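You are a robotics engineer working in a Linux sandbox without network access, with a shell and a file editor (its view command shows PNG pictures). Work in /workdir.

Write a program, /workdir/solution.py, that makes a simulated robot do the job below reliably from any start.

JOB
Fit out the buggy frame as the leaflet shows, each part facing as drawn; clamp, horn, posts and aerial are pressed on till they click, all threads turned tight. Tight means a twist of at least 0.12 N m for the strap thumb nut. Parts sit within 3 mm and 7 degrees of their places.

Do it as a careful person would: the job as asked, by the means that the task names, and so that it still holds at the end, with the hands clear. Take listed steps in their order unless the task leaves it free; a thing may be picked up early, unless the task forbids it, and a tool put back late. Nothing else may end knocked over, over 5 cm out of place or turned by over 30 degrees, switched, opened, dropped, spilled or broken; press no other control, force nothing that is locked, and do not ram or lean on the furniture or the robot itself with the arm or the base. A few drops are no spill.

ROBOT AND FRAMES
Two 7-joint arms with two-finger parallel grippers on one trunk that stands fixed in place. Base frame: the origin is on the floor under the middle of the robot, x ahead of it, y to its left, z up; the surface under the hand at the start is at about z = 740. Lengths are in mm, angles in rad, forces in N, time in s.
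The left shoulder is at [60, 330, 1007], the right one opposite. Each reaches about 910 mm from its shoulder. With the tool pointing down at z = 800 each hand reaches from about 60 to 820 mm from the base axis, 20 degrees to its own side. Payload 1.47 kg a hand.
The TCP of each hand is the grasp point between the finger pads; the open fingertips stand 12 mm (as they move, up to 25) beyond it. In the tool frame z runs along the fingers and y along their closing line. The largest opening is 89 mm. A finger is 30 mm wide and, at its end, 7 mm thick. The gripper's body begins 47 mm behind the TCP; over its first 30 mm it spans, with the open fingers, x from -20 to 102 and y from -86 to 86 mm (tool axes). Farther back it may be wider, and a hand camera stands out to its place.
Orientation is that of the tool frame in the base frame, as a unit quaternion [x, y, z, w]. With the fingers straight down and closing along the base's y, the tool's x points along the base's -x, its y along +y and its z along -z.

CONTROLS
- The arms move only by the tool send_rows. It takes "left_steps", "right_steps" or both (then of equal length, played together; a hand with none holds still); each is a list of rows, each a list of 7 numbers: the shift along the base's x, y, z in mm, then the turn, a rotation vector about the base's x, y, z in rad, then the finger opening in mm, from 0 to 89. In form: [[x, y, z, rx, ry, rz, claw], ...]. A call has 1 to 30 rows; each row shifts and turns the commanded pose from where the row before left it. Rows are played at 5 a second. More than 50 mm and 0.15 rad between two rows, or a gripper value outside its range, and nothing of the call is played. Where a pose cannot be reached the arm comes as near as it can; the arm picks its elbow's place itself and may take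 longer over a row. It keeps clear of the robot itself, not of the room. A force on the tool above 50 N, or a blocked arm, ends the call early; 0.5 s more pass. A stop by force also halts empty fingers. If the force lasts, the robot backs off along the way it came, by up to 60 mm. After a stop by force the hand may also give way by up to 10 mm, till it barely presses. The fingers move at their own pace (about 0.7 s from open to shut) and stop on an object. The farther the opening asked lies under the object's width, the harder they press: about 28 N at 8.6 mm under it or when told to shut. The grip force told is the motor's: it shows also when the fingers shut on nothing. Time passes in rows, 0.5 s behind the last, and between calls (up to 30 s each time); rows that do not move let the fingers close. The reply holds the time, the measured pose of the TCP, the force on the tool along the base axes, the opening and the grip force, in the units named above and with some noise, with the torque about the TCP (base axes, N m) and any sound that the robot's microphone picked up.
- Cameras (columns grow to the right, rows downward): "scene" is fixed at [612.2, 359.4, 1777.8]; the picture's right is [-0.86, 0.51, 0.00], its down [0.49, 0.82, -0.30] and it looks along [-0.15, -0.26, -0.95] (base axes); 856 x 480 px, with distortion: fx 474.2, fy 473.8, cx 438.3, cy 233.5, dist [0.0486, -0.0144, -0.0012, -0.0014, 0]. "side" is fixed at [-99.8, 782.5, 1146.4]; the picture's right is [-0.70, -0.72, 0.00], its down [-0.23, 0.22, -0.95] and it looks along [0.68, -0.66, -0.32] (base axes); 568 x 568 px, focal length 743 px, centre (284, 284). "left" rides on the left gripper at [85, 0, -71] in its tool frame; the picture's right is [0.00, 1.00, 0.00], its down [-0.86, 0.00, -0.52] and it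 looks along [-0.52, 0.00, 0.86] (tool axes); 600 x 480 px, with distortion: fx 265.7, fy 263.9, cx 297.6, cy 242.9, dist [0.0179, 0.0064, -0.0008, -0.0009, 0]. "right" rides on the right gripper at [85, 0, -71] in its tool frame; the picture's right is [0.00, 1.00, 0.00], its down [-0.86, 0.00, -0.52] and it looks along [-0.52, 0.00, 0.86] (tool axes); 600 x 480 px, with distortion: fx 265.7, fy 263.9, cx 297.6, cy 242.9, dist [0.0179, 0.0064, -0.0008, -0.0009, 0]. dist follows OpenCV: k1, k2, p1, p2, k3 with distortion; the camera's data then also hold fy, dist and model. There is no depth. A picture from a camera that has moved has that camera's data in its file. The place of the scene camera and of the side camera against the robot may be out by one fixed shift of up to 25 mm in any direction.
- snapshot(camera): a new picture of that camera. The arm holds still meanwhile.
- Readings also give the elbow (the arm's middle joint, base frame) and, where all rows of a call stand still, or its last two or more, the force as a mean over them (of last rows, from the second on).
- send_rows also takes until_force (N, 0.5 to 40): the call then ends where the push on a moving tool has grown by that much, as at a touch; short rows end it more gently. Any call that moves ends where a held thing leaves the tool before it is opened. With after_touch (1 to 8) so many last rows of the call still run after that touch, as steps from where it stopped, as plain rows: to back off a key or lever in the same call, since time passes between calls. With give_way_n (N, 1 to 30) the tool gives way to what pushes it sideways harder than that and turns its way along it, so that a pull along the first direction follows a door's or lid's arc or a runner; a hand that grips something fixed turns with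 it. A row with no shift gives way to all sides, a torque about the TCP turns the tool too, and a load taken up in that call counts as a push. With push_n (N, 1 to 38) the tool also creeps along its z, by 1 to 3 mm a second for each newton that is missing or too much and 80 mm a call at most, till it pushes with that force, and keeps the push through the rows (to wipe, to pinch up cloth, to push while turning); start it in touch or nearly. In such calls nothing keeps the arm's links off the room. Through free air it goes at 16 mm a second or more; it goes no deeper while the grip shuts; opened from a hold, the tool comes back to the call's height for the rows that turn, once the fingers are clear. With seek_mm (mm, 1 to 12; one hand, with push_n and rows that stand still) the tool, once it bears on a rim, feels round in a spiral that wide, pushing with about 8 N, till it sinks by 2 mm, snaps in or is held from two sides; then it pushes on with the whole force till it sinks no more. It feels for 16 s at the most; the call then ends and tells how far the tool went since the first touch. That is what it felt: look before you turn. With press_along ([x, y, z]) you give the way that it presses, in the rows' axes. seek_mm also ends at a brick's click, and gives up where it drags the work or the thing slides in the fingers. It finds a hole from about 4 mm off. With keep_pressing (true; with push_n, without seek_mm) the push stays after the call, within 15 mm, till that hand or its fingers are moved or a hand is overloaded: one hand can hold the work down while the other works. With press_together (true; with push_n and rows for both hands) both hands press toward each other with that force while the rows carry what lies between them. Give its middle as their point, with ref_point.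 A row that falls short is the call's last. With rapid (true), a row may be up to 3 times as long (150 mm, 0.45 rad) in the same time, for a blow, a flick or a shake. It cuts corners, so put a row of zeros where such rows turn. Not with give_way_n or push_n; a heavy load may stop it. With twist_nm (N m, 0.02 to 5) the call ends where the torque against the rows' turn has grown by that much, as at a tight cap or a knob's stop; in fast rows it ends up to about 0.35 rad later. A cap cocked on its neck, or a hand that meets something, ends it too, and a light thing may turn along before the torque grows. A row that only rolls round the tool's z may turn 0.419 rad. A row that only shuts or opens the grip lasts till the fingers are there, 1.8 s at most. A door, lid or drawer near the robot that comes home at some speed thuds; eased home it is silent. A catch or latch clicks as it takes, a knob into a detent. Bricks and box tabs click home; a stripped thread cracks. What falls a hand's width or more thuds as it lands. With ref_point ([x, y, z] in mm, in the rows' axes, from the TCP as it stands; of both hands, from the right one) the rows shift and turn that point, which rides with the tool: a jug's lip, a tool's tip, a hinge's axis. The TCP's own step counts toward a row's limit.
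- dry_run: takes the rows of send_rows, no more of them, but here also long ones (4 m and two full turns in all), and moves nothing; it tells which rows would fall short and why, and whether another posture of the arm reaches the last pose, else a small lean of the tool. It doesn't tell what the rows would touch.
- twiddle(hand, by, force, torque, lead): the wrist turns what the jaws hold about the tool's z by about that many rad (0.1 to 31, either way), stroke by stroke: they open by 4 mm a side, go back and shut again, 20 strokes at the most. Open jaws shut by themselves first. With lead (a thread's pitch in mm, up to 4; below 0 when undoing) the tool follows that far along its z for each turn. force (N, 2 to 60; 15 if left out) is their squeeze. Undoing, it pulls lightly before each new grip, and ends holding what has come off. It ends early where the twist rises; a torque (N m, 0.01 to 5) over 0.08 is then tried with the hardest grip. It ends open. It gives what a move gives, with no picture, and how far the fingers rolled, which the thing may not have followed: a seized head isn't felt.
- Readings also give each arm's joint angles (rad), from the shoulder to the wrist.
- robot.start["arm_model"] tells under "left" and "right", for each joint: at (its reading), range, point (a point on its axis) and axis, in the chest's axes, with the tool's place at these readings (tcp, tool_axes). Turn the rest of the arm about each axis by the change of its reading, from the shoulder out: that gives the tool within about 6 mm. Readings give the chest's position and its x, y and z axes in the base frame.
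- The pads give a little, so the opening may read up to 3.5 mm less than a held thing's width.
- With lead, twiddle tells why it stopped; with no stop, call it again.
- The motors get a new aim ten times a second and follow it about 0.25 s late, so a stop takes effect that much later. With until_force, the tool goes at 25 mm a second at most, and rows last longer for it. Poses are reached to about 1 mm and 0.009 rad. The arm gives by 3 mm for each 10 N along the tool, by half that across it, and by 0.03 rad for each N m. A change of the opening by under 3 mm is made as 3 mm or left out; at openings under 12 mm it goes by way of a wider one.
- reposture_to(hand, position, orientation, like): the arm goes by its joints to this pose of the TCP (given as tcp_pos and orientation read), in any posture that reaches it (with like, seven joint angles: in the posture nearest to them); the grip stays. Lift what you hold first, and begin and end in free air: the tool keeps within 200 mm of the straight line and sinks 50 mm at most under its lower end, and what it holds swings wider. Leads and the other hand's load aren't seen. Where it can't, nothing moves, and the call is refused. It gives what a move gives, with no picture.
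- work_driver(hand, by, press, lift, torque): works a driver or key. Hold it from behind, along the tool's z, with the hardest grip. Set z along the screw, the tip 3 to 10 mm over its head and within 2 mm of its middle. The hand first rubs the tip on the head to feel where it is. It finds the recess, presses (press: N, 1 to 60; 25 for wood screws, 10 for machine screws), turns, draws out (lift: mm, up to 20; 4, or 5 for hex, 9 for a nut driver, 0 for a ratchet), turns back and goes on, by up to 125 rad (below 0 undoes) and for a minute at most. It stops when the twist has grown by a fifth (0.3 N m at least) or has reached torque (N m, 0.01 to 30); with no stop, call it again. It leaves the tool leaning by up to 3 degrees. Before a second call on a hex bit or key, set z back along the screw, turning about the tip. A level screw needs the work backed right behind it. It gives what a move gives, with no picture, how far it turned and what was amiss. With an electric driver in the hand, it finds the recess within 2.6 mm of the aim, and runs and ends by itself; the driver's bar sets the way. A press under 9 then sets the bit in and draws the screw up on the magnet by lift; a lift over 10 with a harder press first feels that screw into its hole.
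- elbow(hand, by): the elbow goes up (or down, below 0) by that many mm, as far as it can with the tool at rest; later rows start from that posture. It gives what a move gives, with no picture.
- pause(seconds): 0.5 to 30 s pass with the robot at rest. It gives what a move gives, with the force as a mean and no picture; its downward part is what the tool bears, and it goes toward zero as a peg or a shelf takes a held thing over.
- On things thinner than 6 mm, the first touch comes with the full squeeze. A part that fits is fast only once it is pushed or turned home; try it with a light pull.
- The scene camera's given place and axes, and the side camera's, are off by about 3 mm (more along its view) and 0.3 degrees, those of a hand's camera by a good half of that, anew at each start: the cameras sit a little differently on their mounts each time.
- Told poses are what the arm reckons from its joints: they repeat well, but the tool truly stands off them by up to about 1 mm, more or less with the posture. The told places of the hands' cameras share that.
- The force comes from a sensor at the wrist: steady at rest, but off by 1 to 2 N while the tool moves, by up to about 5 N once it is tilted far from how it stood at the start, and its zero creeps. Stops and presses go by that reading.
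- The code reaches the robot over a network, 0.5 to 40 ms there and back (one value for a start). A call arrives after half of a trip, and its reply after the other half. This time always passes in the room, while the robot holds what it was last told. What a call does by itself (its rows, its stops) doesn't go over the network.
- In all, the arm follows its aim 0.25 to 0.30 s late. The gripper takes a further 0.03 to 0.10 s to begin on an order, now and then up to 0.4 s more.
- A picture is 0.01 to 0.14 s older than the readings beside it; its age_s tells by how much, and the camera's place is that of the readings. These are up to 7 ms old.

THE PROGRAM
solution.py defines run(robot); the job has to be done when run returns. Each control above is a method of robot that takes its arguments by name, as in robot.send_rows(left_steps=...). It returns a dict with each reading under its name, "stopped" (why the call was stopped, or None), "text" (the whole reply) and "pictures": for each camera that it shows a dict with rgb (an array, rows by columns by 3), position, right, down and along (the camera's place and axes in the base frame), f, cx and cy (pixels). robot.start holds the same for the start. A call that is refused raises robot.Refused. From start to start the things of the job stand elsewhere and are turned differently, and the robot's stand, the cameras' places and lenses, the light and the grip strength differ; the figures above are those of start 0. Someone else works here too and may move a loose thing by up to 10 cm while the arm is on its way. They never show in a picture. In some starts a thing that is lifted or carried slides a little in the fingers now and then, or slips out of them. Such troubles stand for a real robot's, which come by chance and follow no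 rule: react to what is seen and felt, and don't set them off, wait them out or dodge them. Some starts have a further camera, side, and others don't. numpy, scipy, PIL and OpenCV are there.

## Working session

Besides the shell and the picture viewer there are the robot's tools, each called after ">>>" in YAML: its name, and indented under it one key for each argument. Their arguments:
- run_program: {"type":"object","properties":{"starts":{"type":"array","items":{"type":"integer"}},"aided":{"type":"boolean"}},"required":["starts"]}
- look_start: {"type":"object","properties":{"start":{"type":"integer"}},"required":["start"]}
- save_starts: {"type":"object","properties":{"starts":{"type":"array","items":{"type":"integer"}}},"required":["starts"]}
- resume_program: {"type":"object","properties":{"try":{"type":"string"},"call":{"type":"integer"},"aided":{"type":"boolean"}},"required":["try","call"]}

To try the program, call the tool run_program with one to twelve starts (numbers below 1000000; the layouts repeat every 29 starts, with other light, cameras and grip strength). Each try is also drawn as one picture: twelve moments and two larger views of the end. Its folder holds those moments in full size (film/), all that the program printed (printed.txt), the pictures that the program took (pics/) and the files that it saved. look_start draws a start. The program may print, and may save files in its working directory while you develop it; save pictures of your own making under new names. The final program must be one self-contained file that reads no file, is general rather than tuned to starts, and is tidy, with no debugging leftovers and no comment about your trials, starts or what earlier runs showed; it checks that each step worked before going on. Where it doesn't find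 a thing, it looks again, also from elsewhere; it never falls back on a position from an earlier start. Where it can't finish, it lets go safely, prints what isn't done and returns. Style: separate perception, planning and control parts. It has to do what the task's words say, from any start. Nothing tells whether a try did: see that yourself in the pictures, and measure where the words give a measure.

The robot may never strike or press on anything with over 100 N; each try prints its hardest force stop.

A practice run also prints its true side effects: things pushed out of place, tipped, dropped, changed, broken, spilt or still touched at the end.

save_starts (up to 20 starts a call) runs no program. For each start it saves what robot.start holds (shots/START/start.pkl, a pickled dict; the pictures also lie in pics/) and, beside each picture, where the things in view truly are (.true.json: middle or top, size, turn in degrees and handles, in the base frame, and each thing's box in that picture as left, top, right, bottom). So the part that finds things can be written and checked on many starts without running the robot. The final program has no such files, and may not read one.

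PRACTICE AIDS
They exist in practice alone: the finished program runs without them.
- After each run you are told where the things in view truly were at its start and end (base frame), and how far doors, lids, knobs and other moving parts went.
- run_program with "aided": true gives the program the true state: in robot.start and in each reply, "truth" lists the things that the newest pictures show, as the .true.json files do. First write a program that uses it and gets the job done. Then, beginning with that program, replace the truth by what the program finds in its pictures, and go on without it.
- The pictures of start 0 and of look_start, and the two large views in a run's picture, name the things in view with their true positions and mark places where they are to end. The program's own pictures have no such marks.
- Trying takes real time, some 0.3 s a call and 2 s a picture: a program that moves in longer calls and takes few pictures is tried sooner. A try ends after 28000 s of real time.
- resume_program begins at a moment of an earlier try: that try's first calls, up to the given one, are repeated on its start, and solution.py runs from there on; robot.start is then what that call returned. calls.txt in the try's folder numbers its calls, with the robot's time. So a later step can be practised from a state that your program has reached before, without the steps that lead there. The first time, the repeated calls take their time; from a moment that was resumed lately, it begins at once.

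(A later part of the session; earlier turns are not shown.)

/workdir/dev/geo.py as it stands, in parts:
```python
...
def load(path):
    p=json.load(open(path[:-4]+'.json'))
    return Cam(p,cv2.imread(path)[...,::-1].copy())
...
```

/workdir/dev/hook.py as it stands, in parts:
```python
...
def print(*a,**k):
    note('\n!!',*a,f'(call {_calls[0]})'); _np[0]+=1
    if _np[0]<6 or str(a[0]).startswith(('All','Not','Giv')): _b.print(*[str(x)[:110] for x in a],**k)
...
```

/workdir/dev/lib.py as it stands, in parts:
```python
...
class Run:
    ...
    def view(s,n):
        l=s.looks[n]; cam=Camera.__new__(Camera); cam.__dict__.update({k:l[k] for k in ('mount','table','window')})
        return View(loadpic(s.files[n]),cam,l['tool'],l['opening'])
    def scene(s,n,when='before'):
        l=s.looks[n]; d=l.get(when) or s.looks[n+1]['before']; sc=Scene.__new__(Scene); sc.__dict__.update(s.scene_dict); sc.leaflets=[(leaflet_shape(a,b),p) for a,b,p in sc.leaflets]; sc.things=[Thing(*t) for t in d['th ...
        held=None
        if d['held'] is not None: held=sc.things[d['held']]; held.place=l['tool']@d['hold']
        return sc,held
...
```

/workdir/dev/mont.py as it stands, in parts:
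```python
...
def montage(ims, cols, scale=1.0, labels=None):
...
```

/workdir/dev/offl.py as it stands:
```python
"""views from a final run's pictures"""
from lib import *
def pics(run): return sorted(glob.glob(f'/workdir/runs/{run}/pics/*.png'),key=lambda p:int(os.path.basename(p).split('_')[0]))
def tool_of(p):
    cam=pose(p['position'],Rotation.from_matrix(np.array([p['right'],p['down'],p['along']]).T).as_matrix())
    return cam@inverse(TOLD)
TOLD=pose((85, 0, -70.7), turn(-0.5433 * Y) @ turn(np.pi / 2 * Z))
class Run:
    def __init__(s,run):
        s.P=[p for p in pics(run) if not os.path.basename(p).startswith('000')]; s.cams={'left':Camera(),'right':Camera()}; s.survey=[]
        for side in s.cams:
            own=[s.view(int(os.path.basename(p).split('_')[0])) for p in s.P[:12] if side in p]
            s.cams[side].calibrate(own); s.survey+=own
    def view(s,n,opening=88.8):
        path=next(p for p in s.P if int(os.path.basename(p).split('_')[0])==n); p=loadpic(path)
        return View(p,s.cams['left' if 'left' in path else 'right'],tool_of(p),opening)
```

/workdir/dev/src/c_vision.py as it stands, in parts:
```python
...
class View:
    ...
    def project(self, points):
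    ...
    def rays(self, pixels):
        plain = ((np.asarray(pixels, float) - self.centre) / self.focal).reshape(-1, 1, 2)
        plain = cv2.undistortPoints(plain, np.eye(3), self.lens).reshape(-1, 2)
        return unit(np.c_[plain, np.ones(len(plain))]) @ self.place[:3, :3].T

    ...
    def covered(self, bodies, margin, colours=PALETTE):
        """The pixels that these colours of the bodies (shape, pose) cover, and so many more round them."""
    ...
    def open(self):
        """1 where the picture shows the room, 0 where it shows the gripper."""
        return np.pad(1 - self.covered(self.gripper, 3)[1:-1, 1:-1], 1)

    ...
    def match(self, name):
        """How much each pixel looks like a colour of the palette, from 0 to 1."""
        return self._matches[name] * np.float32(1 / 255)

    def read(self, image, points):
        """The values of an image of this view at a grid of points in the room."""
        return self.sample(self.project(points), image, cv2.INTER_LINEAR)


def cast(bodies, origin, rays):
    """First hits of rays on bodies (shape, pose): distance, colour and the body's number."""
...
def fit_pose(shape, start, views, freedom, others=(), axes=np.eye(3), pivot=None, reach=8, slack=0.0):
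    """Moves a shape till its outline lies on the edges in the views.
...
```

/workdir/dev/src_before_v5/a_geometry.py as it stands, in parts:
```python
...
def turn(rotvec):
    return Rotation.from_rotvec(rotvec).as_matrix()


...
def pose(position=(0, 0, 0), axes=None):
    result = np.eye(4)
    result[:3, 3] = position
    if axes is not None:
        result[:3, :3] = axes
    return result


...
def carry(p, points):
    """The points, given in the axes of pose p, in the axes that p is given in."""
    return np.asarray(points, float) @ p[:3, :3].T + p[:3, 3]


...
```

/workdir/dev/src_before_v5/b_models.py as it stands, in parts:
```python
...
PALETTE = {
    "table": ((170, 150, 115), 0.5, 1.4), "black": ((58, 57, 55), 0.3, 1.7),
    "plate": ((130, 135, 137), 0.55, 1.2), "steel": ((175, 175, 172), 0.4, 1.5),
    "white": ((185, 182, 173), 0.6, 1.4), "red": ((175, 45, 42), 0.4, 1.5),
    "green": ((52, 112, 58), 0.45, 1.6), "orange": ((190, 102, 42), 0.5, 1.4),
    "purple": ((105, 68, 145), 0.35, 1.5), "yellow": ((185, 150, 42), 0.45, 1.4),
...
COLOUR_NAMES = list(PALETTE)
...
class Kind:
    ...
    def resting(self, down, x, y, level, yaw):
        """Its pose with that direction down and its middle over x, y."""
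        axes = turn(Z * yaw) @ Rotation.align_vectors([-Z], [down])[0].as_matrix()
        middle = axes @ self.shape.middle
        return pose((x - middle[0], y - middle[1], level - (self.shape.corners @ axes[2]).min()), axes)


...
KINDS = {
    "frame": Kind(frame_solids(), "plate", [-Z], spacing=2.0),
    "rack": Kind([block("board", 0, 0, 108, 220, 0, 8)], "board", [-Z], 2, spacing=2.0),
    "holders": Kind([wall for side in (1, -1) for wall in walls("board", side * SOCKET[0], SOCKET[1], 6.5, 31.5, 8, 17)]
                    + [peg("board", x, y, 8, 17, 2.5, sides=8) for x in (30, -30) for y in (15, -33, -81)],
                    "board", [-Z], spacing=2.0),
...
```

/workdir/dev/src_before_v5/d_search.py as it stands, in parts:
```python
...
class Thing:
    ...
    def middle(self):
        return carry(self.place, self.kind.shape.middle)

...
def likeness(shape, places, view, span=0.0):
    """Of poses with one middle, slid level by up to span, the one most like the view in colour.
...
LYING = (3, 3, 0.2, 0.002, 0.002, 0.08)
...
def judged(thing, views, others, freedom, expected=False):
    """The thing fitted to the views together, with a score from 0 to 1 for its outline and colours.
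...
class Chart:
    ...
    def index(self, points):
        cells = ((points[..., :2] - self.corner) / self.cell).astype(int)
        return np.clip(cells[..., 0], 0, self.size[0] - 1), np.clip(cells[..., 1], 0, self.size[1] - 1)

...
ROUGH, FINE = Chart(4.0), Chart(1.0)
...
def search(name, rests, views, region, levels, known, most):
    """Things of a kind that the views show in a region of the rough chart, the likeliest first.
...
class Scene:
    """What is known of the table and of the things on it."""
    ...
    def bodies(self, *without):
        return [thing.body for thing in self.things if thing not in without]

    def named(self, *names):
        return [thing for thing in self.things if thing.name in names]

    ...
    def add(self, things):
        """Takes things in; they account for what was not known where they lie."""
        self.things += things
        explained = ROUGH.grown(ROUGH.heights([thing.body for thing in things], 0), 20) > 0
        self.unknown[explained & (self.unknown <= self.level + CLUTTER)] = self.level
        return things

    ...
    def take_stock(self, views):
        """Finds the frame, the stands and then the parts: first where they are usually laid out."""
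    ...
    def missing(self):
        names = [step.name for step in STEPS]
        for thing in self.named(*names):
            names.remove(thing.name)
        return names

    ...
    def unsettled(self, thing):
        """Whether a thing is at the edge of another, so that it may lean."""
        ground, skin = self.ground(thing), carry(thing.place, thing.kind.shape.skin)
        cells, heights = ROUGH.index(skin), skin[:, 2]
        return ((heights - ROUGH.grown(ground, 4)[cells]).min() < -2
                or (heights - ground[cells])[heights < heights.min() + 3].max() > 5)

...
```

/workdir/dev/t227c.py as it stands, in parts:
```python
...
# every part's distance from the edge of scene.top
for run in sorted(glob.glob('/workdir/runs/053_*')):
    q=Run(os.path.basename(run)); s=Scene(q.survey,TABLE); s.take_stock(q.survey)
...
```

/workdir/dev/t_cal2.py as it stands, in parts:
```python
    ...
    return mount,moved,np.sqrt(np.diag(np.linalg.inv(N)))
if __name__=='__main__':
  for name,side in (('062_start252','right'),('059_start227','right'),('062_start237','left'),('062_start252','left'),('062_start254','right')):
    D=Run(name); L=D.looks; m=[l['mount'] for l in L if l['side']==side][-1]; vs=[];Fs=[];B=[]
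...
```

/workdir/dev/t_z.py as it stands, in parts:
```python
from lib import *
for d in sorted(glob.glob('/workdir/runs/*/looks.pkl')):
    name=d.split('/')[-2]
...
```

View /workdir/out/m.png

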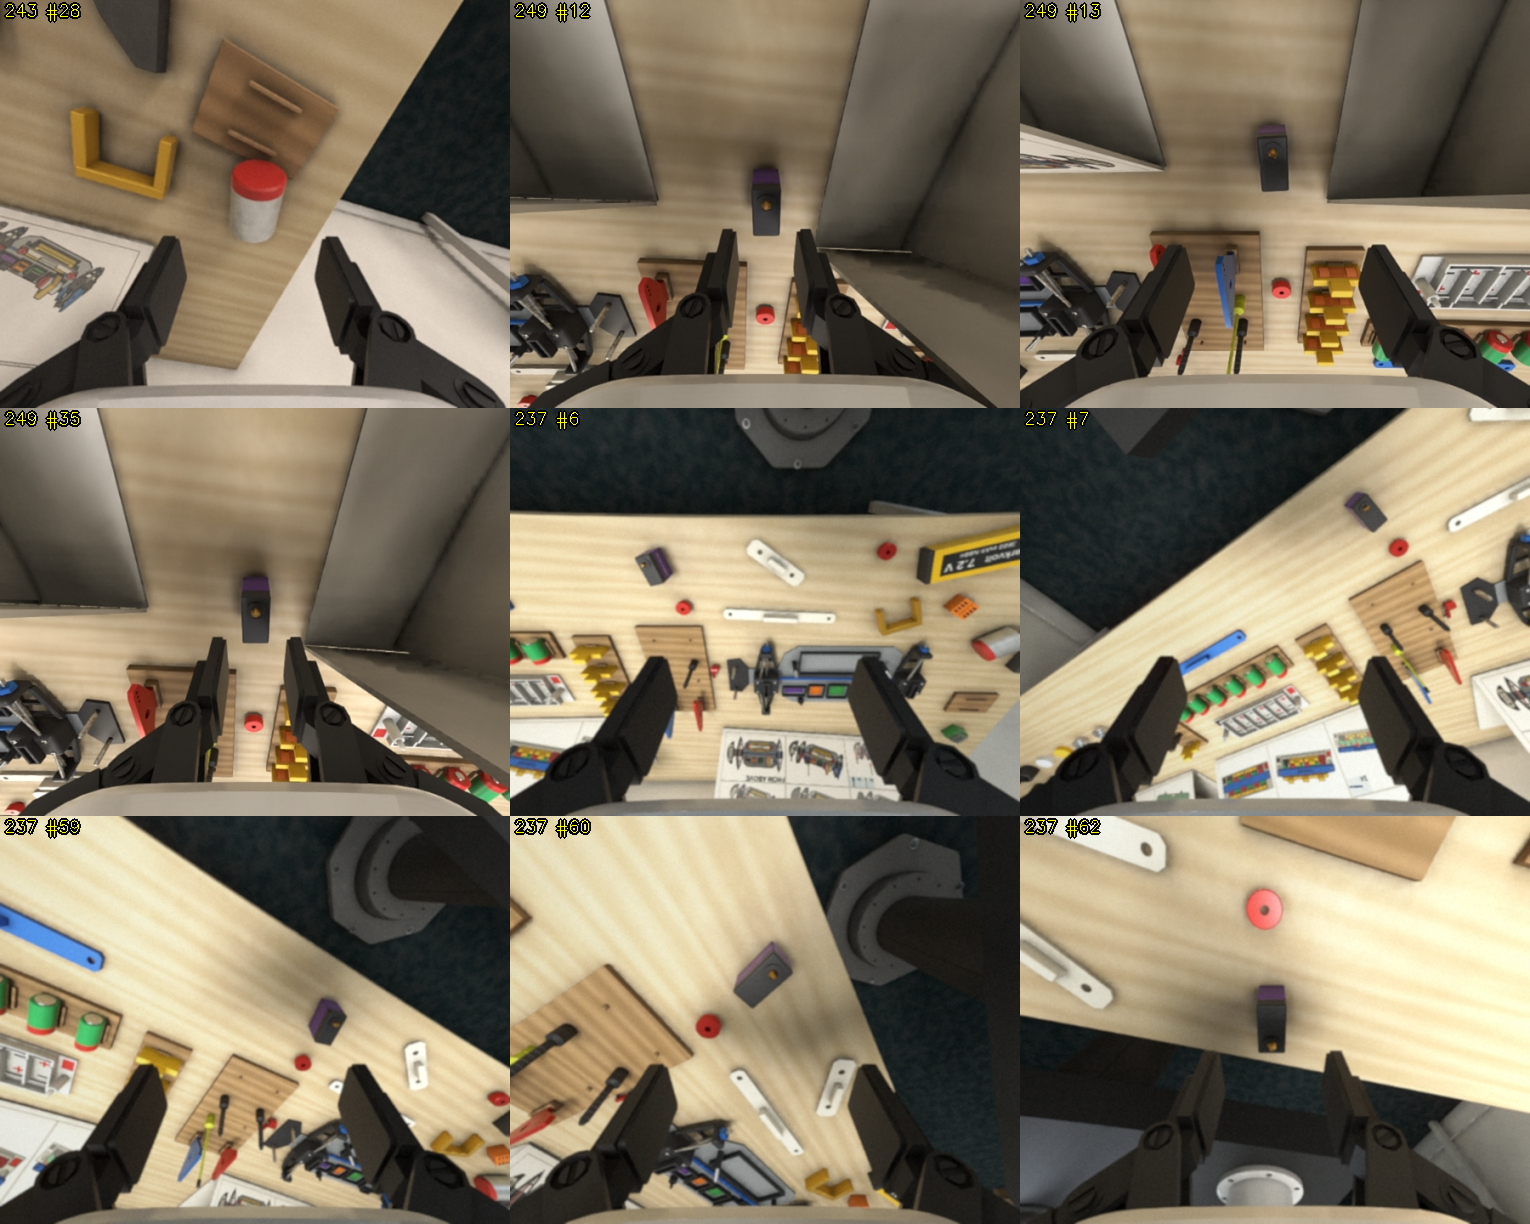

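```bash
cd /workdir/dev; cat > t_237s.py <<'E'
from lib import *
from mont import montage
D=Run('062_start243'); sc,_=D.scene(28); m=sc.named('motor')[0]
print('243',[(t.name,t.middle.round(),round(t.score,2)) for t in sc.named('cradle','motor')],sc.unsettled(m)); sc2,_=D.scene(28,'after'); print(sc2.unsettled(sc2.named('motor')[0]))
D=Run('062_start237'); sc,_=D.scene(12); ims=[]
P=KINDS['servo'].resting(-Z,358.5,-273,740,np.radians(-166)); P=pose((359,-273,740),turn(np.radians(-166)*Z))
for n in (6,7,59,60,62):
    v=D.view(n); c=v.project(carry(P,(0,0,20))).astype(int); w=40
    cut=lambda im: cv2.resize(np.uint8(np.clip(im,0,255))[c[1]-w:c[1]+w,c[0]-w:c[0]+w],None,fx=3,fy=3,interpolation=cv2.INTER_NEAREST)
    ims+=[cut(v.rgb[...,::-1]*1.5),cut(v.match('purple')*255),cut(v.match('black')*255)]
    t=judged(Thing('servo',P),[v],[v for v in []],LYING); f=fit_pose(KINDS['servo'].shape,P,[v],LYING,[v.gripper])
    pm=v.covered([(KINDS['servo'].shape,P)],0,['purple'])*(1-v.covered([(KINDS['servo'].shape,P)],1,['black']))>0
    print(n,round(t.score,2),'share',round(f.share,2),'like',round(likeness(KINDS['servo'].shape,[f.place],v)[0],2),'purple px',np.median(v.rgb[pm],0).round() if pm.any() else None,'table',v.__dict__.get('x'),D.looks[n]['table'].round())
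cv2.imwrite('/workdir/out/m.png',montage(ims,6,1))
vs=[D.view(n) for n in range(12)]
print([(t.middle.round(),round(t.score,2)) for t in search('servo',KINDS['servo'].rests[:1],vs,sc.usable,np.full(ROUGH.size,740.),sc.bodies(),8)])
E
python3 t_237s.py; cd /workdir; sed -n '/^LEAFLET/,/^def stay/p' dev/src/b_models.py | head -30; sed -n '/^class Terrain/,/^def /p' dev/src/e_planning.py
```

```text
243 [('cradle', array([ 645., -516.,  744.]), np.float64(0.58)), ('motor', array([762., 210., 758.]), np.float64(0.54))] False
False
LEAFLET_HEIGHT, LEAFLET_SLOPE = 300, 1.9


def leaflet_shape(right, left):
    """A leaflet on its stand: it leans back along x from its lower edge."""
    top = LEAFLET_HEIGHT / LEAFLET_SLOPE
    return Shape([slab("white", [(0, 0), (top, 0), (top, LEAFLET_HEIGHT)], right, left, axis=1, sharp=False)], 40)


@dataclass
class Kind:
    """A sort of thing: how it looks, how it may lie, and where it can be pinched.

    rests are the directions that may point down; the first ones, as many as usual tells, are to be
    expected. It looks the same in so many turns about its z (ROUND for any). A pinch is a point,
    a closing line and a width; the spare ones serve where it has fallen over. If it is two-faced, its
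    underside looks much like its top. Its weight is in N.
    """
    solids: list
    key: str
    rests: list
    turns: int = 1
    pinches: list = ()
    spares: list = ()
    spacing: float = 1.5
    usual: int = 1
    rounding: float = 0.0
    two_faced: bool = False
    weight: float = 0.5

class Terrain:
    """The heights of all that the gripper has to keep clear of."""

    FINGERS = np.vstack([FINGER.corners, FINGER.edge_points[::3]])
    LINKS = spread(LINK.solids, 12)
    BODY = spread(PALM.solids + CASING.solids + [peg("white", 0, 0, -290, -185, 55, sides=12)], 12)

    def __init__(self, scene, *without):
        unknown = cv2.resize(scene.unknown, FINE.size[::-1], interpolation=cv2.INTER_NEAREST)
        self.heights = np.maximum(FINE.heights(scene.bodies(*without), scene.level), unknown)
        self.near, self.middling, self.wide = (cv2.dilate(self.heights, np.ones((size, size), np.uint8))
                                               for size in (3, 7, 17))

    @staticmethod
    def over(heights, tools, points):
        """For each pose of the tool, how high its lowest point is over the heights."""
        points = points @ tools[:, :3, :3].transpose(0, 2, 1) + tools[:, None, :3, 3]
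        return (points[..., 2] - heights[FINE.index(points)]).min(1)

    def clearances(self, tools, openings, for_fingers, for_body):
        """How far the fingers, and the rest of the gripper, are over the heights given for them."""
        openings = np.broadcast_to(openings, len(tools))
        tips = np.c_[0 * openings, openings / 2, fingertip(openings)][:, None]
        fingers, links = (np.hstack([points + tips, (points + tips) * (1, -1, 1)])
                          for points in (self.FINGERS, self.LINKS))
        return (self.over(for_fingers, tools, fingers),
                np.minimum(self.over(for_body, tools, links), self.over(for_body, tools, self.BODY)))

    def gaps(self, tools, opening):
        """How far the whole gripper is over all that is near it."""
        return np.minimum(*self.clearances(tools, opening, self.wide, self.wide))

    def admits(self, tools, widths, play, tight=False):
        """Whether the gripper can close at these poses, and come there with its fingers opened by play."""
        heights, spare = ((self.heights, self.middling), 0.3) if tight else ((self.near, self.wide), 1.0)
        good = np.ones(len(tools), bool)
        for back, wider in ((0, 0), (0, play), (12, play), (30, play), (60, play)):
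            some = np.flatnonzero(good)
            fingers, body = self.clearances(tools[some] @ pose(-back * Z), np.minimum(widths[some] + wider, 89),
                                            *heights)
            good[some] = (fingers > 0.8 * spare) & (body > 5 * spare)
        return good

    def room(self, tool, width):
        """By how much the fingers can open round a thing at this pose; 0 if they hardly can."""
        return next((play for play in (PLAY, 8, 6, RELEASE)
                     if self.admits(tool[None], np.array([width]), play, tight=True)), 0)


@dataclass
class Leg:
    """One pick and put: by which hand, with which grip, and from and to which poses of the thing."""
    side: str
    grip: np.ndarray
    width: float
    source: np.ndarray
    target: np.ndarray
    cost: float
    square: bool
    last: bool = True


class Stances:
    """For one arm and each grip, the best of some poses of a thing; closely checked only on demand."""

    def __init__(self, planner, side, places, play, extra=0.0, seating=False):
        self.arm, self.places, self.play = planner.arms[side], np.array(places), play
        self.terrain, self.grips, self.widths = planner.terrain, planner.grips, planner.widths
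        tools = self.places[:, None] @ planner.grips
        tilt = np.arccos(np.clip(-tools[..., 2, 2], -1, 1))
        roll = np.abs(tools[..., 2, 1])
        span = np.linalg.norm(wrist_of(tools) - self.arm.shoulder, axis=-1)
        lowest = (tools[..., 2, 3] + fingertip(planner.widths) * tools[..., 2, 2] - 13.5 * np.abs(tools[..., 2, 0])
                  - planner.widths / 2 * roll)
        good = ((tilt < (1.6 if planner.thing.fallen else 1.25)) & (tools[..., 2, 0] > -0.7)
                & (span < 730) & (span > 170) & (lowest > planner.scene.level))
        slant = tilt + 2 * roll
        costs = 3 * slant + seating * (2 * slant + 20 * np.maximum(slant - 0.36, 0)) + np.reshape(extra, (-1, 1))
        costs += 15 * np.maximum(tilt - 1.25, 0)
        costs += np.maximum(span - 640, 0) / 60 + np.maximum(300 - span, 0) / 40 + self.arm.misgivings(tools)
        self.costs = np.where(good, costs, np.inf)
        self.sure = np.zeros(self.costs.shape, bool)
        for failed in planner.shunned:
            off = np.abs(tools - failed)
            self.costs += 3 * ((off[..., :3, 3].max(-1) < 30) & (off[..., :3, :3].max((-1, -2)) < 0.25))

    def prefer(self, tool, extra):
        """Makes those poses cheaper that are turned like the tool."""
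        self.costs += extra + 0.25 * (3 - np.einsum("pij,gjk,ik->pg", self.places[:, :3, :3],
                                                    self.grips[:, :3, :3], tool[:3, :3], optimize=True))

    def check(self, grips):
        """Tries the cheapest poses for these grips against the terrain and the arm's reach."""
        doubtful = np.where(self.sure[:, grips], np.inf, self.costs[:, grips])
        doubtful[np.argsort(np.argsort(doubtful, 0), 0) >= 4] = np.inf
        known = np.where(self.sure[:, grips], self.costs[:, grips], np.inf).min(0)
        at, by = np.nonzero(np.isfinite(doubtful) & (doubtful <= known))
        by = grips[by]
        tools = self.places[at] @ self.grips[by]
        good = self.terrain.admits(tools, self.widths[by], min(self.play, 6), tight=True)
        for poses, span in ((tools, SPAN), (tools + pose(40 * Z) - np.eye(4), SPAN), (tools @ pose(-60 * Z), SPAN + 8)):
            if good.any():
                good[good] = self.arm.solve(poses[good], span)[1]
        self.sure[at, by] = True
        self.costs[at[~good], by[~good]] = np.inf
        self.costs[at[good], by[good]] += 4 * ~self.terrain.admits(tools[good], self.widths[by[good]], self.play)


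class Planner:
    """Chooses hands, grips and resting places that take a thing to its seat."""

    def __init__(self, hands, scene, thing, step=None, shunned=(), grips="square"):
        """shunned are poses of the tool that went wrong before; grips is "square", "skew" or "cramped"."""
        self.scene, self.thing, self.step, self.shunned = scene, thing, step, shunned
        self.square = square = grips == "square"
        self.holder = next((hand for hand in hands.values() if hand.thing is thing), None)
        self.arms = {side: hand.arm for side, hand in hands.items() if self.holder in (None, hand)}
        self.terrain = Terrain(scene, thing)
        spares = square_grips(thing.name, True) if thing.fallen and not self.holder else []
        if self.holder:
            choice = [(inverse(self.holder.hold), self.holder.width, 0.0)]
        else:
            choice = ([] if square else skew_grips(thing, grips == "cramped")) or square_grips(thing.name)
        self.grips, self.widths, self.costs = map(np.array, zip(*choice, *spares))
        self.spare = np.arange(len(self.grips)) >= len(choice)
        sources = thing.kind.variants(thing.place) if square and not self.holder else [thing.place]
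        self.picks = self.stances(sources, PLAY)
        for side, picks in self.picks.items():
            picks.prefer(hands[side].tool, 1.0 * hands[side].parked)
            if self.holder:
                picks.costs[:], picks.sure[:] = 0, True

    def stances(self, *details):
        return {side: Stances(self, side, *details) for side in self.arms}

    def seats(self):
        """The stances at the seat. A spare grip makes nothing fast; a nut is turned on the tool's axis."""
        seats = self.stances(self.thing.kind.variants(self.scene.seat(self.step)), RELEASE, 0, True)
        off_axis = np.linalg.norm(self.grips[:, :2, 3] + 15 * self.grips[:, :2, 2], axis=1)
        askew = ((self.grips[:, 2, 2] > -0.997) | (off_axis > 2)) & (self.step.fastening == "thread")
        for stances in seats.values():
            stances.costs[:, askew | (self.spare & bool(self.step.fastening))] = np.inf
        return seats

    def leg(self, picks, puts):
        """The cheapest leg from one of the picks to one of the puts."""
        while True:
            totals = {side: self.costs + picks[side].costs.min(0) + puts[side].costs.min(0) for side in self.arms}
            side = min(totals, key=lambda side: totals[side].min())
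            order = np.argsort(totals[side])[:min(40, np.isfinite(totals[side]).sum())]
            if not len(order):
                return None
            ends = picks[side], puts[side]
            chosen = [end.costs[:, order[0]].argmin() for end in ends]
            doubtful = [end for end, at in zip(ends, chosen) if not end.sure[at, order[0]]]
            if not doubtful:
                source, target = (end.places[at] for end, at in zip(ends, chosen))
                return Leg(side, self.grips[order[0]], self.widths[order[0]], source, target,
                           totals[side][order[0]], self.square)
            doubtful[0].check(order)

    def spots(self):
        """Some free places on the table, the handiest first."""
        scene = self.scene
        room = scene.open_space(self.thing) - max(self.thing.kind.shape.radius, 22)
        bound = scene.seat(self.step)[1, 3] if self.step else self.thing.middle[1]
        handy = np.array([420.0, 0.7 * bound + 0.3 * self.thing.middle[1]])
        costs = np.linalg.norm(ROUGH.centres - handy, axis=-1) + 10 * np.maximum(30 - room, 0)
        shoulder = np.abs(next(iter(self.arms.values())).shoulder[:2])
        costs += 3 * np.maximum(360 - np.linalg.norm(np.abs(ROUGH.centres) - shoulder, axis=-1), 0)
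        costs[room <= 8] = np.inf
        for _ in range(5):
            if np.isfinite(costs.min()):
                spot = ROUGH.centres[np.unravel_index(costs.argmin(), costs.shape)]
                costs[ROUGH.around(spot, 70) > 0] = np.inf
                yield spot

    def stop(self, down, stands, spot):
        """The best leg to a rest at a spot; its cost includes the leg from there to the seat.

        A stand is how the thing is let go: the direction that points down, the height, and a cost.
        """
        kind, level, yaws, dead_end = self.thing.kind, self.scene.level, np.arange(12) * np.pi / 6, None
        puts = self.stances([kind.resting(tipped, *spot, level + drop, yaw)
                             for yaw in yaws for tipped, drop, _ in stands],
                            RELEASE, [cost for _ in yaws for _, _, cost in stands])
        while leg := self.leg(self.picks, puts):
            leg.last = False
            if self.holder:
                return leg
            number = np.abs(puts[leg.side].places - leg.target).sum((1, 2)).argmin() // len(stands)
            rested = kind.resting(down, *spot, level, yaws[number])
            onward = self.leg(self.stances(kind.variants(rested), PLAY), self.seats)
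            leg.cost += onward.cost if onward else 100
            changed = angle_between(self.thing.nearest(rested), self.thing.place) > 0.8
            if onward or (changed and unit(down) @ self.step.seat[2, :3] > -0.5):
                return leg
            dead_end = dead_end or leg
            for put in puts.values():
                put.costs[number * len(stands):(number + 1) * len(stands)] = np.inf
        return dead_end

    def relay(self):
        """A leg that leaves the thing on the table as near as can be to how it is seated."""
        kind, spots, best = self.thing.kind, list(self.spots()), None
        doubt = 6 if self.thing.fallen else 2  # that it falls the right way, for each step that it is left tipped
        for down in sorted(kind.rests, key=lambda down: unit(down) @ self.step.seat[2, :3]):
            loose = [(tipped, drop, doubt * number + 1.3 * drop) for drop in (0, 3, 7)
                     for number, tipped in enumerate([down] + kind.tipped(down, self.thing.down))]
            for spot, stands in itertools.product(spots, (loose[:1], loose)):
                best = min(filter(None, [best, self.stop(down, stands, spot)]), key=lambda leg: leg.cost, default=None)
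                if best and best.cost < 15:
                    break
            if best and not 29.5 < best.cost < 100:
                break
        return best

    def fetch(self):
        """A leg that brings the thing to a handy place on the table, if it can with the same side down."""
        downs = [self.thing.down] + ([self.grips[0, :3, 2]] if self.holder else [])
        stands = list(itertools.product((0, 4, 12, 25) if self.holder else (0,), np.arange(8) * np.pi / 4))
        for down, spot in itertools.product(downs, self.spots()):
            puts = [self.thing.kind.resting(down, *spot, self.scene.level + drop, yaw) for drop, yaw in stands]
            if leg := self.leg(self.picks, self.stances(puts, RELEASE, [2 * drop for drop, _ in stands])):
                leg.last = False
                return leg
        return None

    def plan(self):
        """The next leg: straight to the seat, unless that is awkward and a stop on the way makes it easy."""
        if not self.square:
            return self.fetch()
        direct = self.leg(self.picks, self.seats)
        if direct and direct.cost < (25 if self.holder else 11.5):
            return direct
        relay = self.relay()
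        return direct if direct and (not relay or direct.cost < relay.cost + 2) else relay


def vantage(hands, terrain, point, distance, earlier):Traceback (most recent call last):
  File "/workdir/dev/t_237s.py", line 13, in <module>
    print(n,round(t.score,2),'share',round(f.share,2),'like',round(likeness(KINDS['servo'].shape,[f.place],v)[0],2),'purple px',np.median(v.rgb[pm],0).round() if pm.any() else None,'table',v.__dict__.get('x'),D.looks[n]['table'].round())
                                                                                                                                                                                                                 ^^^^^^^^^^^^^^^^^^^^^^^^^
AttributeError: 'NoneType' object has no attribute 'round'
```

View /workdir/out/m.png

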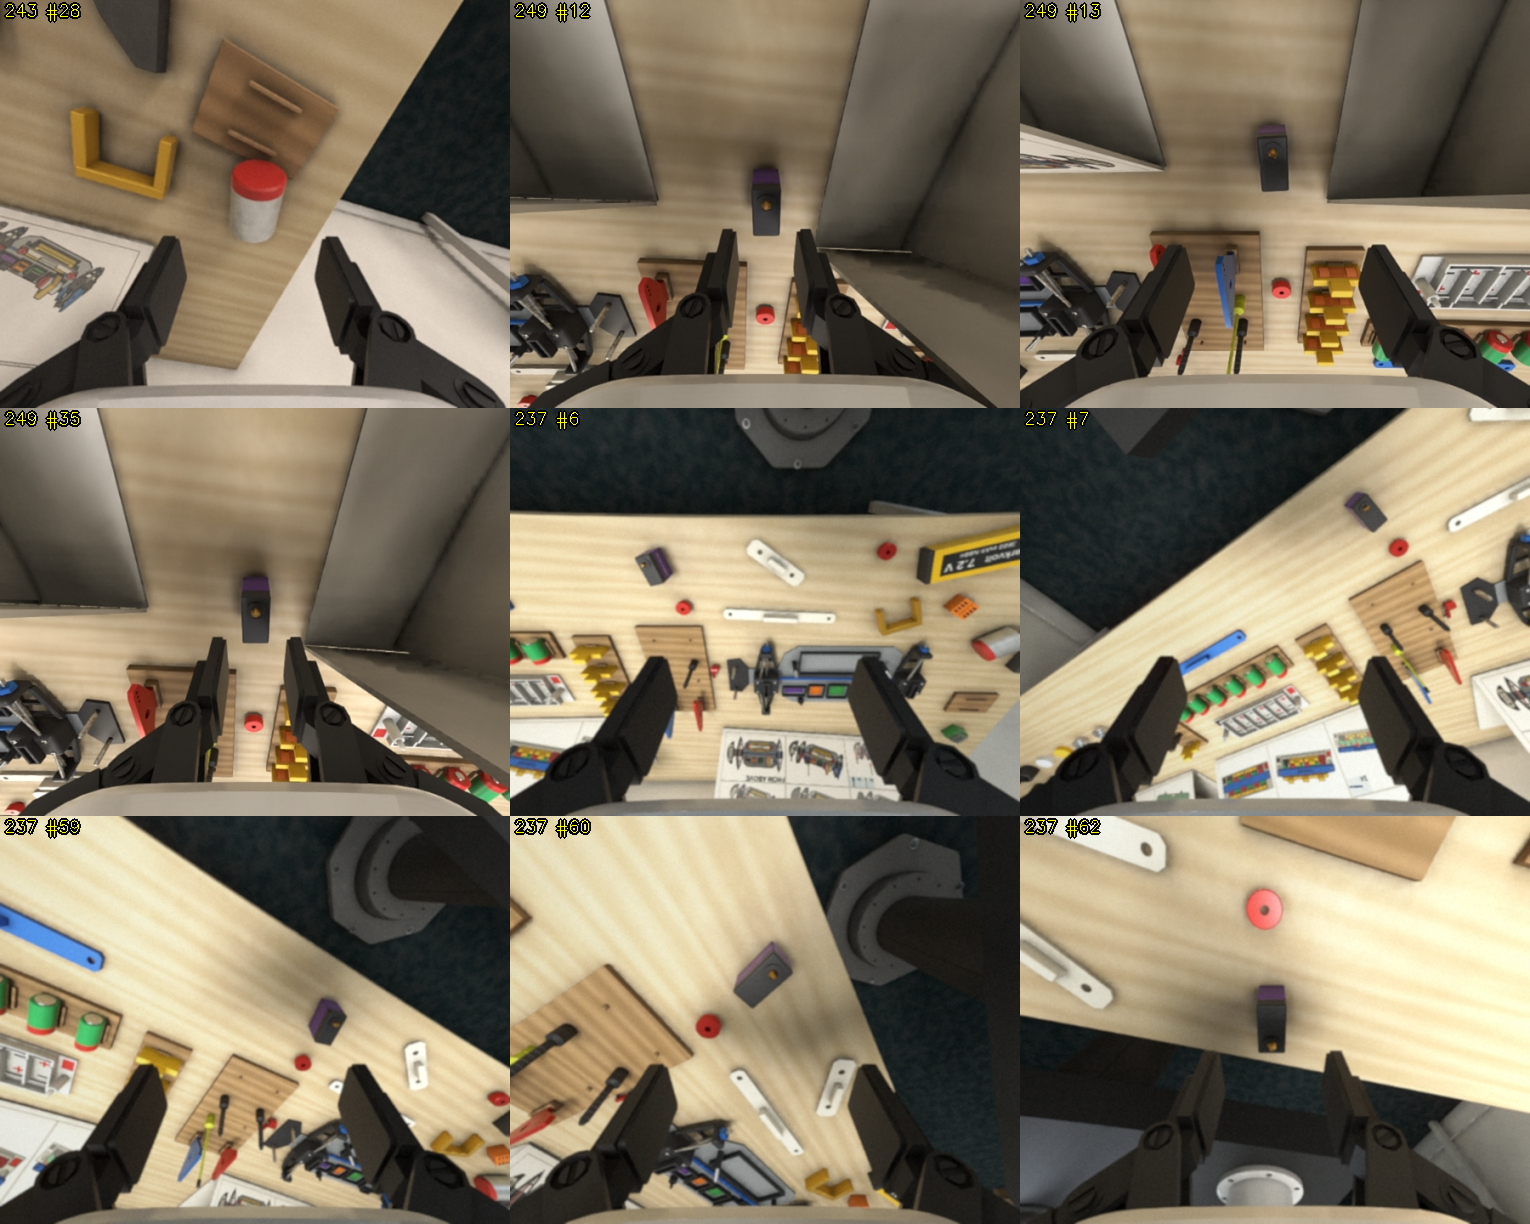

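```bash
cd /workdir/dev; sed -i "s/,'table',v.__dict__.get('x'),D.looks\[n\]\['table'\].round())/)/" t_237s.py; python3 t_237s.py; cat > t_cr.py <<'E'
from lib import *
seen={}
for d in sorted(glob.glob('/workdir/runs/*/looks.pkl')):
    name=d.split('/')[-2]
    try: L,sd,st=pickle.load(open(d,'rb'))
    except Exception: continue
    if len(L)<14 or L[0]['before']['things']: continue
    T={t[0]:t for t in L[12]['before']['things']}
    if 'frame' not in T: continue
    F=T['frame'][1][:3,3]; s=int(name.split('start')[1])
    seen.setdefault(s%29,set()).add(' '.join(f"{k[0]}{tuple(int(10*round(x/10)) for x in (T[k][1][:2,3]-F[:2]))}" if k in T else k[0]+'-' for k in ('cradle','rack')).replace(', ',','))
for k in sorted(seen): print(k,*seen[k],sep=' | ')
E
python3 t_cr.py
```

```text
243 [('cradle', array([ 645., -516.,  744.]), np.float64(0.58)), ('motor', array([762., 210., 758.]), np.float64(0.54))] False
False
6 0.46 share 0.47 like 0.46 purple px [63. 49. 55.]
7 0.52 share 0.54 like 0.5 purple px [80. 67. 60.]
59 0.39 share 0.33 like 0.47 purple px [58. 41. 53.]
60 0.41 share 0.29 like 0.58 purple px [98. 78. 77.]
62 0.47 share 0.44 like 0.51 purple px [66. 46. 61.]
[(array([ 359., -274.,  762.]), np.float64(0.49)), (array([ 359., -274.,  762.]), np.float64(0.49))]
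0 | c(70,280) r(-30,-280) | c(10,-420) r(-20,-290) | c(70,280) r(-30,-290) | c(70,280) r(-20,-290)
1 | c(70,280) r(-20,-280)
2 | c(70,280) r(0,-310) | c(70,280) r(10,-310)
3 | c(70,280) r(-10,-290)
4 | c(-40,-420) r(-20,-280) | c(-50,290) r(-30,-280) | c(-50,290) r(-20,-280) | c(10,-420) r(-20,-280)
5 | c(70,280) r(-10,-290)
6 | c(130,300) r(100,-310)
7 | c(70,280) r(-10,-290)
8 | c(70,280) r(10,-270) | c(70,280) r(0,-270)
9 | c(70,280) r(-20,-280)
10 | c(30,280) r(20,-290) | c(40,290) r(20,-290)
11 | c(70,290) r(30,-310) | c(20,-420) r(30,-310)
12 | c(70,280) r(0,-270)
13 | c(70,280) r(0,-300)
14 | c(70,280) r(-10,-290) | c(70,290) r(-10,-280) | c(70,280) r(-10,-280)
15 | c(70,280) r(0,-270)
16 | c(70,280) r(10,-280) | c(70,280) r(0,-290)
17 | c(70,280) r(0,-290)
18 | c(70,280) r(-10,-290) | c(60,280) r(-10,-290)
19 | c(70,280) r(-10,-290) | c(70,280) r(0,-290)
20 | c(70,280) r(0,-300)
21 | c(70,280) r(-30,-310) | c(70,280) r(-20,-310)
22 | c(80,280) r(10,-310) | c(70,280) r(10,-310)
23 | c(70,280) r(-10,-290)
24 | c(70,280) r(0,-300) | c(60,280) r(0,-300)
25 | c(70,280) r(-10,-280) | c(70,280) r(0,-280) | c(70,280) r(-10,-270)
26 | c(70,280) r(-10,-300) | c(70,280) r(0,-290)
27 | c(70,280) r(10,-300) | c(70,280) r(10,-290)
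28 | c(70,280) r(-10,-290)
```

View /workdir/out/m.png

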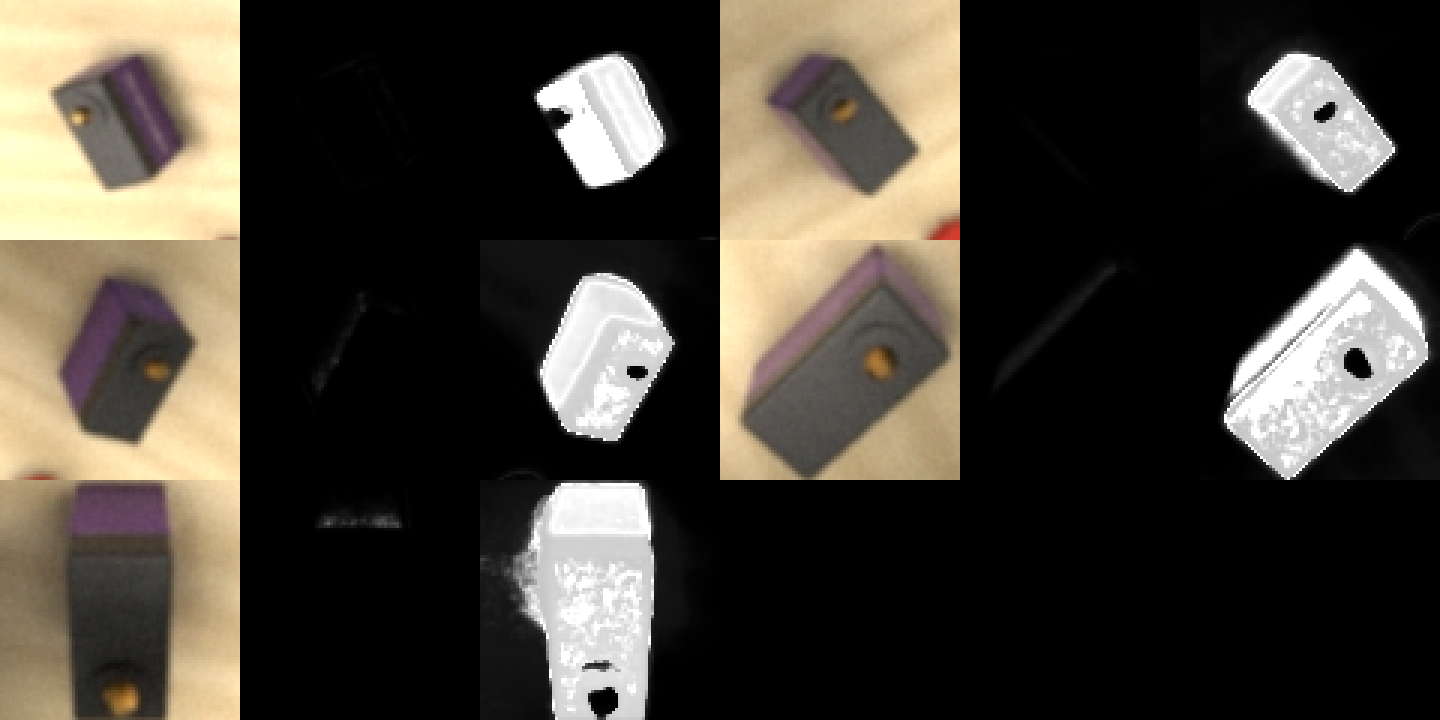

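```bash
cd /workdir/dev; cat > t_col.py <<'E'
from lib import *
import offl, multiprocessing as mp
def cols(v,sc_bodies,name,P):
    sh=KINDS[name].shape; m=v.covered([(sh,P)],0)*v.open>0
    if m.sum()<30: return None
    px=np.argwhere(m); _,c,b=cast([(sh,P)]+sc_bodies,v.eye,v.rays(px[:,::-1])); im=np.zeros(m.shape,np.uint8); im[m]=(b==0)&(c==COLOUR_NAMES.index(KINDS[name].key))
    im=cv2.erode(im,np.ones((3,3)))>0
    return (np.median(v.rgb[im],0),v.match(KINDS[name].key)[im].mean()) if im.sum()>12 else None
def one(run):
    R=offl.Run(run); V=R.survey; out={}
    top=np.ones(ROUGH.size,np.float32); lv=np.full(ROUGH.size,740.)
    sc=Scene(V,740.); sc.take_stock(V)
    for t in sc.things:
        if t.name in ('holders',): continue
        out.setdefault(t.name,[]).append((t.score,[c for v in V if (c:=cols(v,sc.bodies(t),t.name,t.place))]))
    return run,out,sc.missing(),[(t.name,t.place,t.score) for t in sc.things]
if __name__=='__main__':
    runs=[d.split('/')[-1] for d in sorted(glob.glob('/workdir/runs/06[01]_*')+glob.glob('/workdir/runs/053_*'))]
    with mp.Pool(2) as p: res=p.map(one,runs,1)
    pickle.dump(res,open(sys.argv[1],'wb'))
E
time timeout 570 python3 t_col.py /workdir/out/col0.pkl
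```

```text
real	9m30.013s
user	0m0.610s
sys	0m0.073s
```

```bash
cd /workdir/dev; pkill -f t_col.py; python3 - <<'E'
s=open('t_col.py').read()
s=s[:s.index("if __name__")]+'''if __name__=='__main__':
    runs=[d.split('/')[-1] for d in sorted(glob.glob('/workdir/runs/06[01]_*')+glob.glob('/workdir/runs/053_*'))]
    k=int(sys.argv[2]); res=[]
    for r in runs[k::2]:
        res.append(one(r)); pickle.dump(res,open(sys.argv[1]+str(k),'wb')); print(r,res[-1][2],flush=True)
'''
open('t_col.py','w').write(s)
E
export OMP_NUM_THREADS=1 OPENBLAS_NUM_THREADS=1; for k in 0 1; do nohup python3 t_col.py /workdir/out/colA $k > /workdir/out/colA$k.txt 2>&1 & done; sleep 560; cat /workdir/out/colA?.txt
```

```text
053_start223 []
053_start225 []
053_start227 []
053_start229 []
053_start231 []
060_start233 []
060_start235 []
060_start237 ['servo', 'tall stay']
060_start239 []
060_start241 []
061_start243 []
061_start245 []
061_start247 []
061_start249 []
061_start251 []
061_start253 []
053_start224 []
053_start226 ['servo']
053_start228 []
053_start230 []
053_start232 []
060_start234 []
060_start236 ['tall stay']
060_start238 ['motor']
060_start240 []
060_start242 []
061_start244 []
061_start246 []
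061_start248 []
061_start250 []
061_start252 []
061_start254 []
```

```bash
cd /workdir/dev; cat > t_col2.py <<'E'
from lib import *
res=sum((pickle.load(open(sys.argv[1]+str(k),'rb')) for k in (0,1)),[])
for name in KINDS:
    E=[(r[0],sc,cs) for r in res for sc,cs in r[1].get(name,[])]
    if not E: continue
    C=np.array([c for _,_,cs in E for c,m in cs]); M=np.array([m for _,_,cs in E for c,m in cs]); S=np.sort([sc for _,sc,_ in E])
    if not len(C): print(name,S[:3].round(2)); continue
    N=C/C.sum(1,keepdims=True); P=np.array(PALETTE[KINDS[name].key][0],float)
    print(f'{name:11s} score {S[:3].round(2)} med {np.median(S):.2f} match p10 {np.percentile(M,10):.2f} med {np.median(M):.2f} rgb {np.median(C,0).round()} sum {np.percentile(C.sum(1),[5,95]).round()} chroma {np.median(N,0).round(2)} sd {N.std(0).round(3)} palette {(P/P.sum()).round(2)} {P.sum():.0f}')
for r in sorted(res,key=lambda r:r[0]):
    for sc,cs in r[1].get('servo',[]):
        if cs and sc<0.66: print(r[0],round(sc,2),[(tuple(int(x) for x in c),round(float(m),2)) for c,m in cs][:4])
E
python3 t_col2.py /workdir/out/colA
```

```text
frame       score [0.64 0.67 0.68] med 0.73 match p10 0.38 med 0.52 rgb [ 99. 100.  98.] sum [209. 365.] chroma [0.34 0.34 0.33] sd [0.004 0.002 0.005] palette [0.32 0.34 0.34] 402
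rack        score [0.7  0.71 0.73] med 0.78 match p10 0.92 med 0.98 rgb [137. 108.  73.] sum [263. 375.] chroma [0.43 0.34 0.23] sd [0.005 0.002 0.005] palette [0.44 0.33 0.22] 315
cradle      score [0.57 0.66 0.67] med 0.74 match p10 0.86 med 0.94 rgb [116.  89.  60.] sum [216. 290.] chroma [0.44 0.34 0.23] sd [0.007 0.004 0.01 ] palette [0.44 0.33 0.22] 315
servo       score [0.53 0.59 0.62] med 0.73 match p10 0.03 med 0.40 rgb [64. 43. 65.] sum [141. 242.] chroma [0.37 0.25 0.38] sd [0.01  0.017 0.023] palette [0.33 0.21 0.46] 318
receiver    score [0.71 0.74 0.74] med 0.78 match p10 0.84 med 0.97 rgb [147.  77.  32.] sum [172. 364.] chroma [0.57 0.3  0.13] sd [0.034 0.008 0.029] palette [0.57 0.31 0.13] 334
controller  score [0.56 0.57 0.64] med 0.72 match p10 0.49 med 0.83 rgb [49. 73. 39.] sum [114. 227.] chroma [0.3  0.46 0.24] sd [0.021 0.026 0.013] palette [0.23 0.5  0.26] 222
motor       score [0.56 0.59 0.59] med 0.72 match p10 0.41 med 0.53 rgb [145. 140. 128.] sum [306. 496.] chroma [0.35 0.34 0.31] sd [0.011 0.002 0.012] palette [0.34 0.34 0.33] 522
pack        score [0.75 0.78 0.79] med 0.83 match p10 0.70 med 0.91 rgb [183. 147.  38.] sum [226. 457.] chroma [0.5  0.39 0.11] sd [0.019 0.01  0.025] palette [0.49 0.4  0.11] 377
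horn        score [0.7  0.72 0.73] med 0.80 match p10 0.82 med 0.99 rgb [141.  43.  33.] sum [175. 280.] chroma [0.65 0.2  0.16] sd [0.051 0.026 0.026] palette [0.67 0.17 0.16] 262
clamp       score [0.62 0.64 0.65] med 0.72 match p10 0.55 med 0.68 rgb [136. 103.  36.] sum [187. 369.] chroma [0.5  0.37 0.13] sd [0.021 0.006 0.022] palette [0.49 0.4  0.11] 377
buffer      score [0.8  0.84 0.85] med 0.91 match p10 0.80 med 0.93 rgb [65. 61. 55.] sum [ 95. 200.] chroma [0.36 0.34 0.3 ] sd [0.01  0.002 0.01 ] palette [0.34 0.34 0.32] 170
strap       score [0.61 0.61 0.64] med 0.76 match p10 0.77 med 0.93 rgb [198. 190. 170.] sum [447. 647.] chroma [0.36 0.34 0.3 ] sd [0.004 0.001 0.005] palette [0.34 0.34 0.32] 540
brace       score [0.67 0.68 0.71] med 0.79 match p10 0.82 med 0.96 rgb [193. 185. 165.] sum [433. 640.] chroma [0.36 0.34 0.3 ] sd [0.004 0.001 0.005] palette [0.34 0.34 0.32] 540
nut         score [0.66 0.69 0.7 ] med 0.85 match p10 0.94 med 1.00 rgb [150.  44.  37.] sum [172. 351.] chroma [0.65 0.19 0.16] sd [0.03  0.014 0.017] palette [0.67 0.17 0.16] 262
tall stay   score [0.46 0.52 0.52] med 0.74 match p10 0.42 med 0.81 rgb [38. 58. 87.] sum [138. 322.] chroma [0.21 0.32 0.47] sd [0.038 0.009 0.04 ] palette [0.14 0.31 0.54] 294
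short stay  score [0.76 0.77 0.78] med 0.87 match p10 0.88 med 0.98 rgb [126.  35.  23.] sum [139. 263.] chroma [0.66 0.2  0.14] sd [0.054 0.025 0.03 ] palette [0.67 0.17 0.16] 262
post        score [0.68 0.74 0.76] med 0.81 match p10 0.69 med 0.82 rgb [43. 37. 29.] sum [ 83. 145.] chroma [0.39 0.34 0.27] sd [0.017 0.005 0.019] palette [0.34 0.34 0.32] 170
aerial      score [0.65 0.71 0.71] med 0.80 match p10 0.78 med 0.98 rgb [134. 133.  34.] sum [204. 372.] chroma [0.44 0.44 0.11] sd [0.012 0.012 0.018] palette [0.43 0.45 0.12] 375
053_start227 0.59 [((70, 45, 66), 0.34), ((60, 40, 60), 0.19), ((56, 37, 58), 0.5), ((65, 51, 53), 0.0)]
053_start228 0.63 [((61, 38, 62), 0.58), ((42, 28, 37), 0.0), ((67, 45, 65), 0.37), ((52, 35, 51), 0.13)]
053_start231 0.53 [((74, 54, 71), 0.11), ((64, 42, 67), 0.61), ((59, 40, 63), 0.52)]
060_start236 0.64 [((58, 33, 63), 0.95), ((63, 41, 59), 0.2), ((63, 50, 54), 0.0), ((56, 37, 53), 0.01)]
060_start241 0.62 [((70, 45, 73), 0.68), ((93, 59, 104), 0.66), ((69, 50, 68), 0.21), ((72, 50, 68), 0.12)]
061_start246 0.66 [((58, 37, 57), 0.47), ((70, 52, 67), 0.04), ((65, 45, 65), 0.19), ((55, 36, 54), 0.08)]
```

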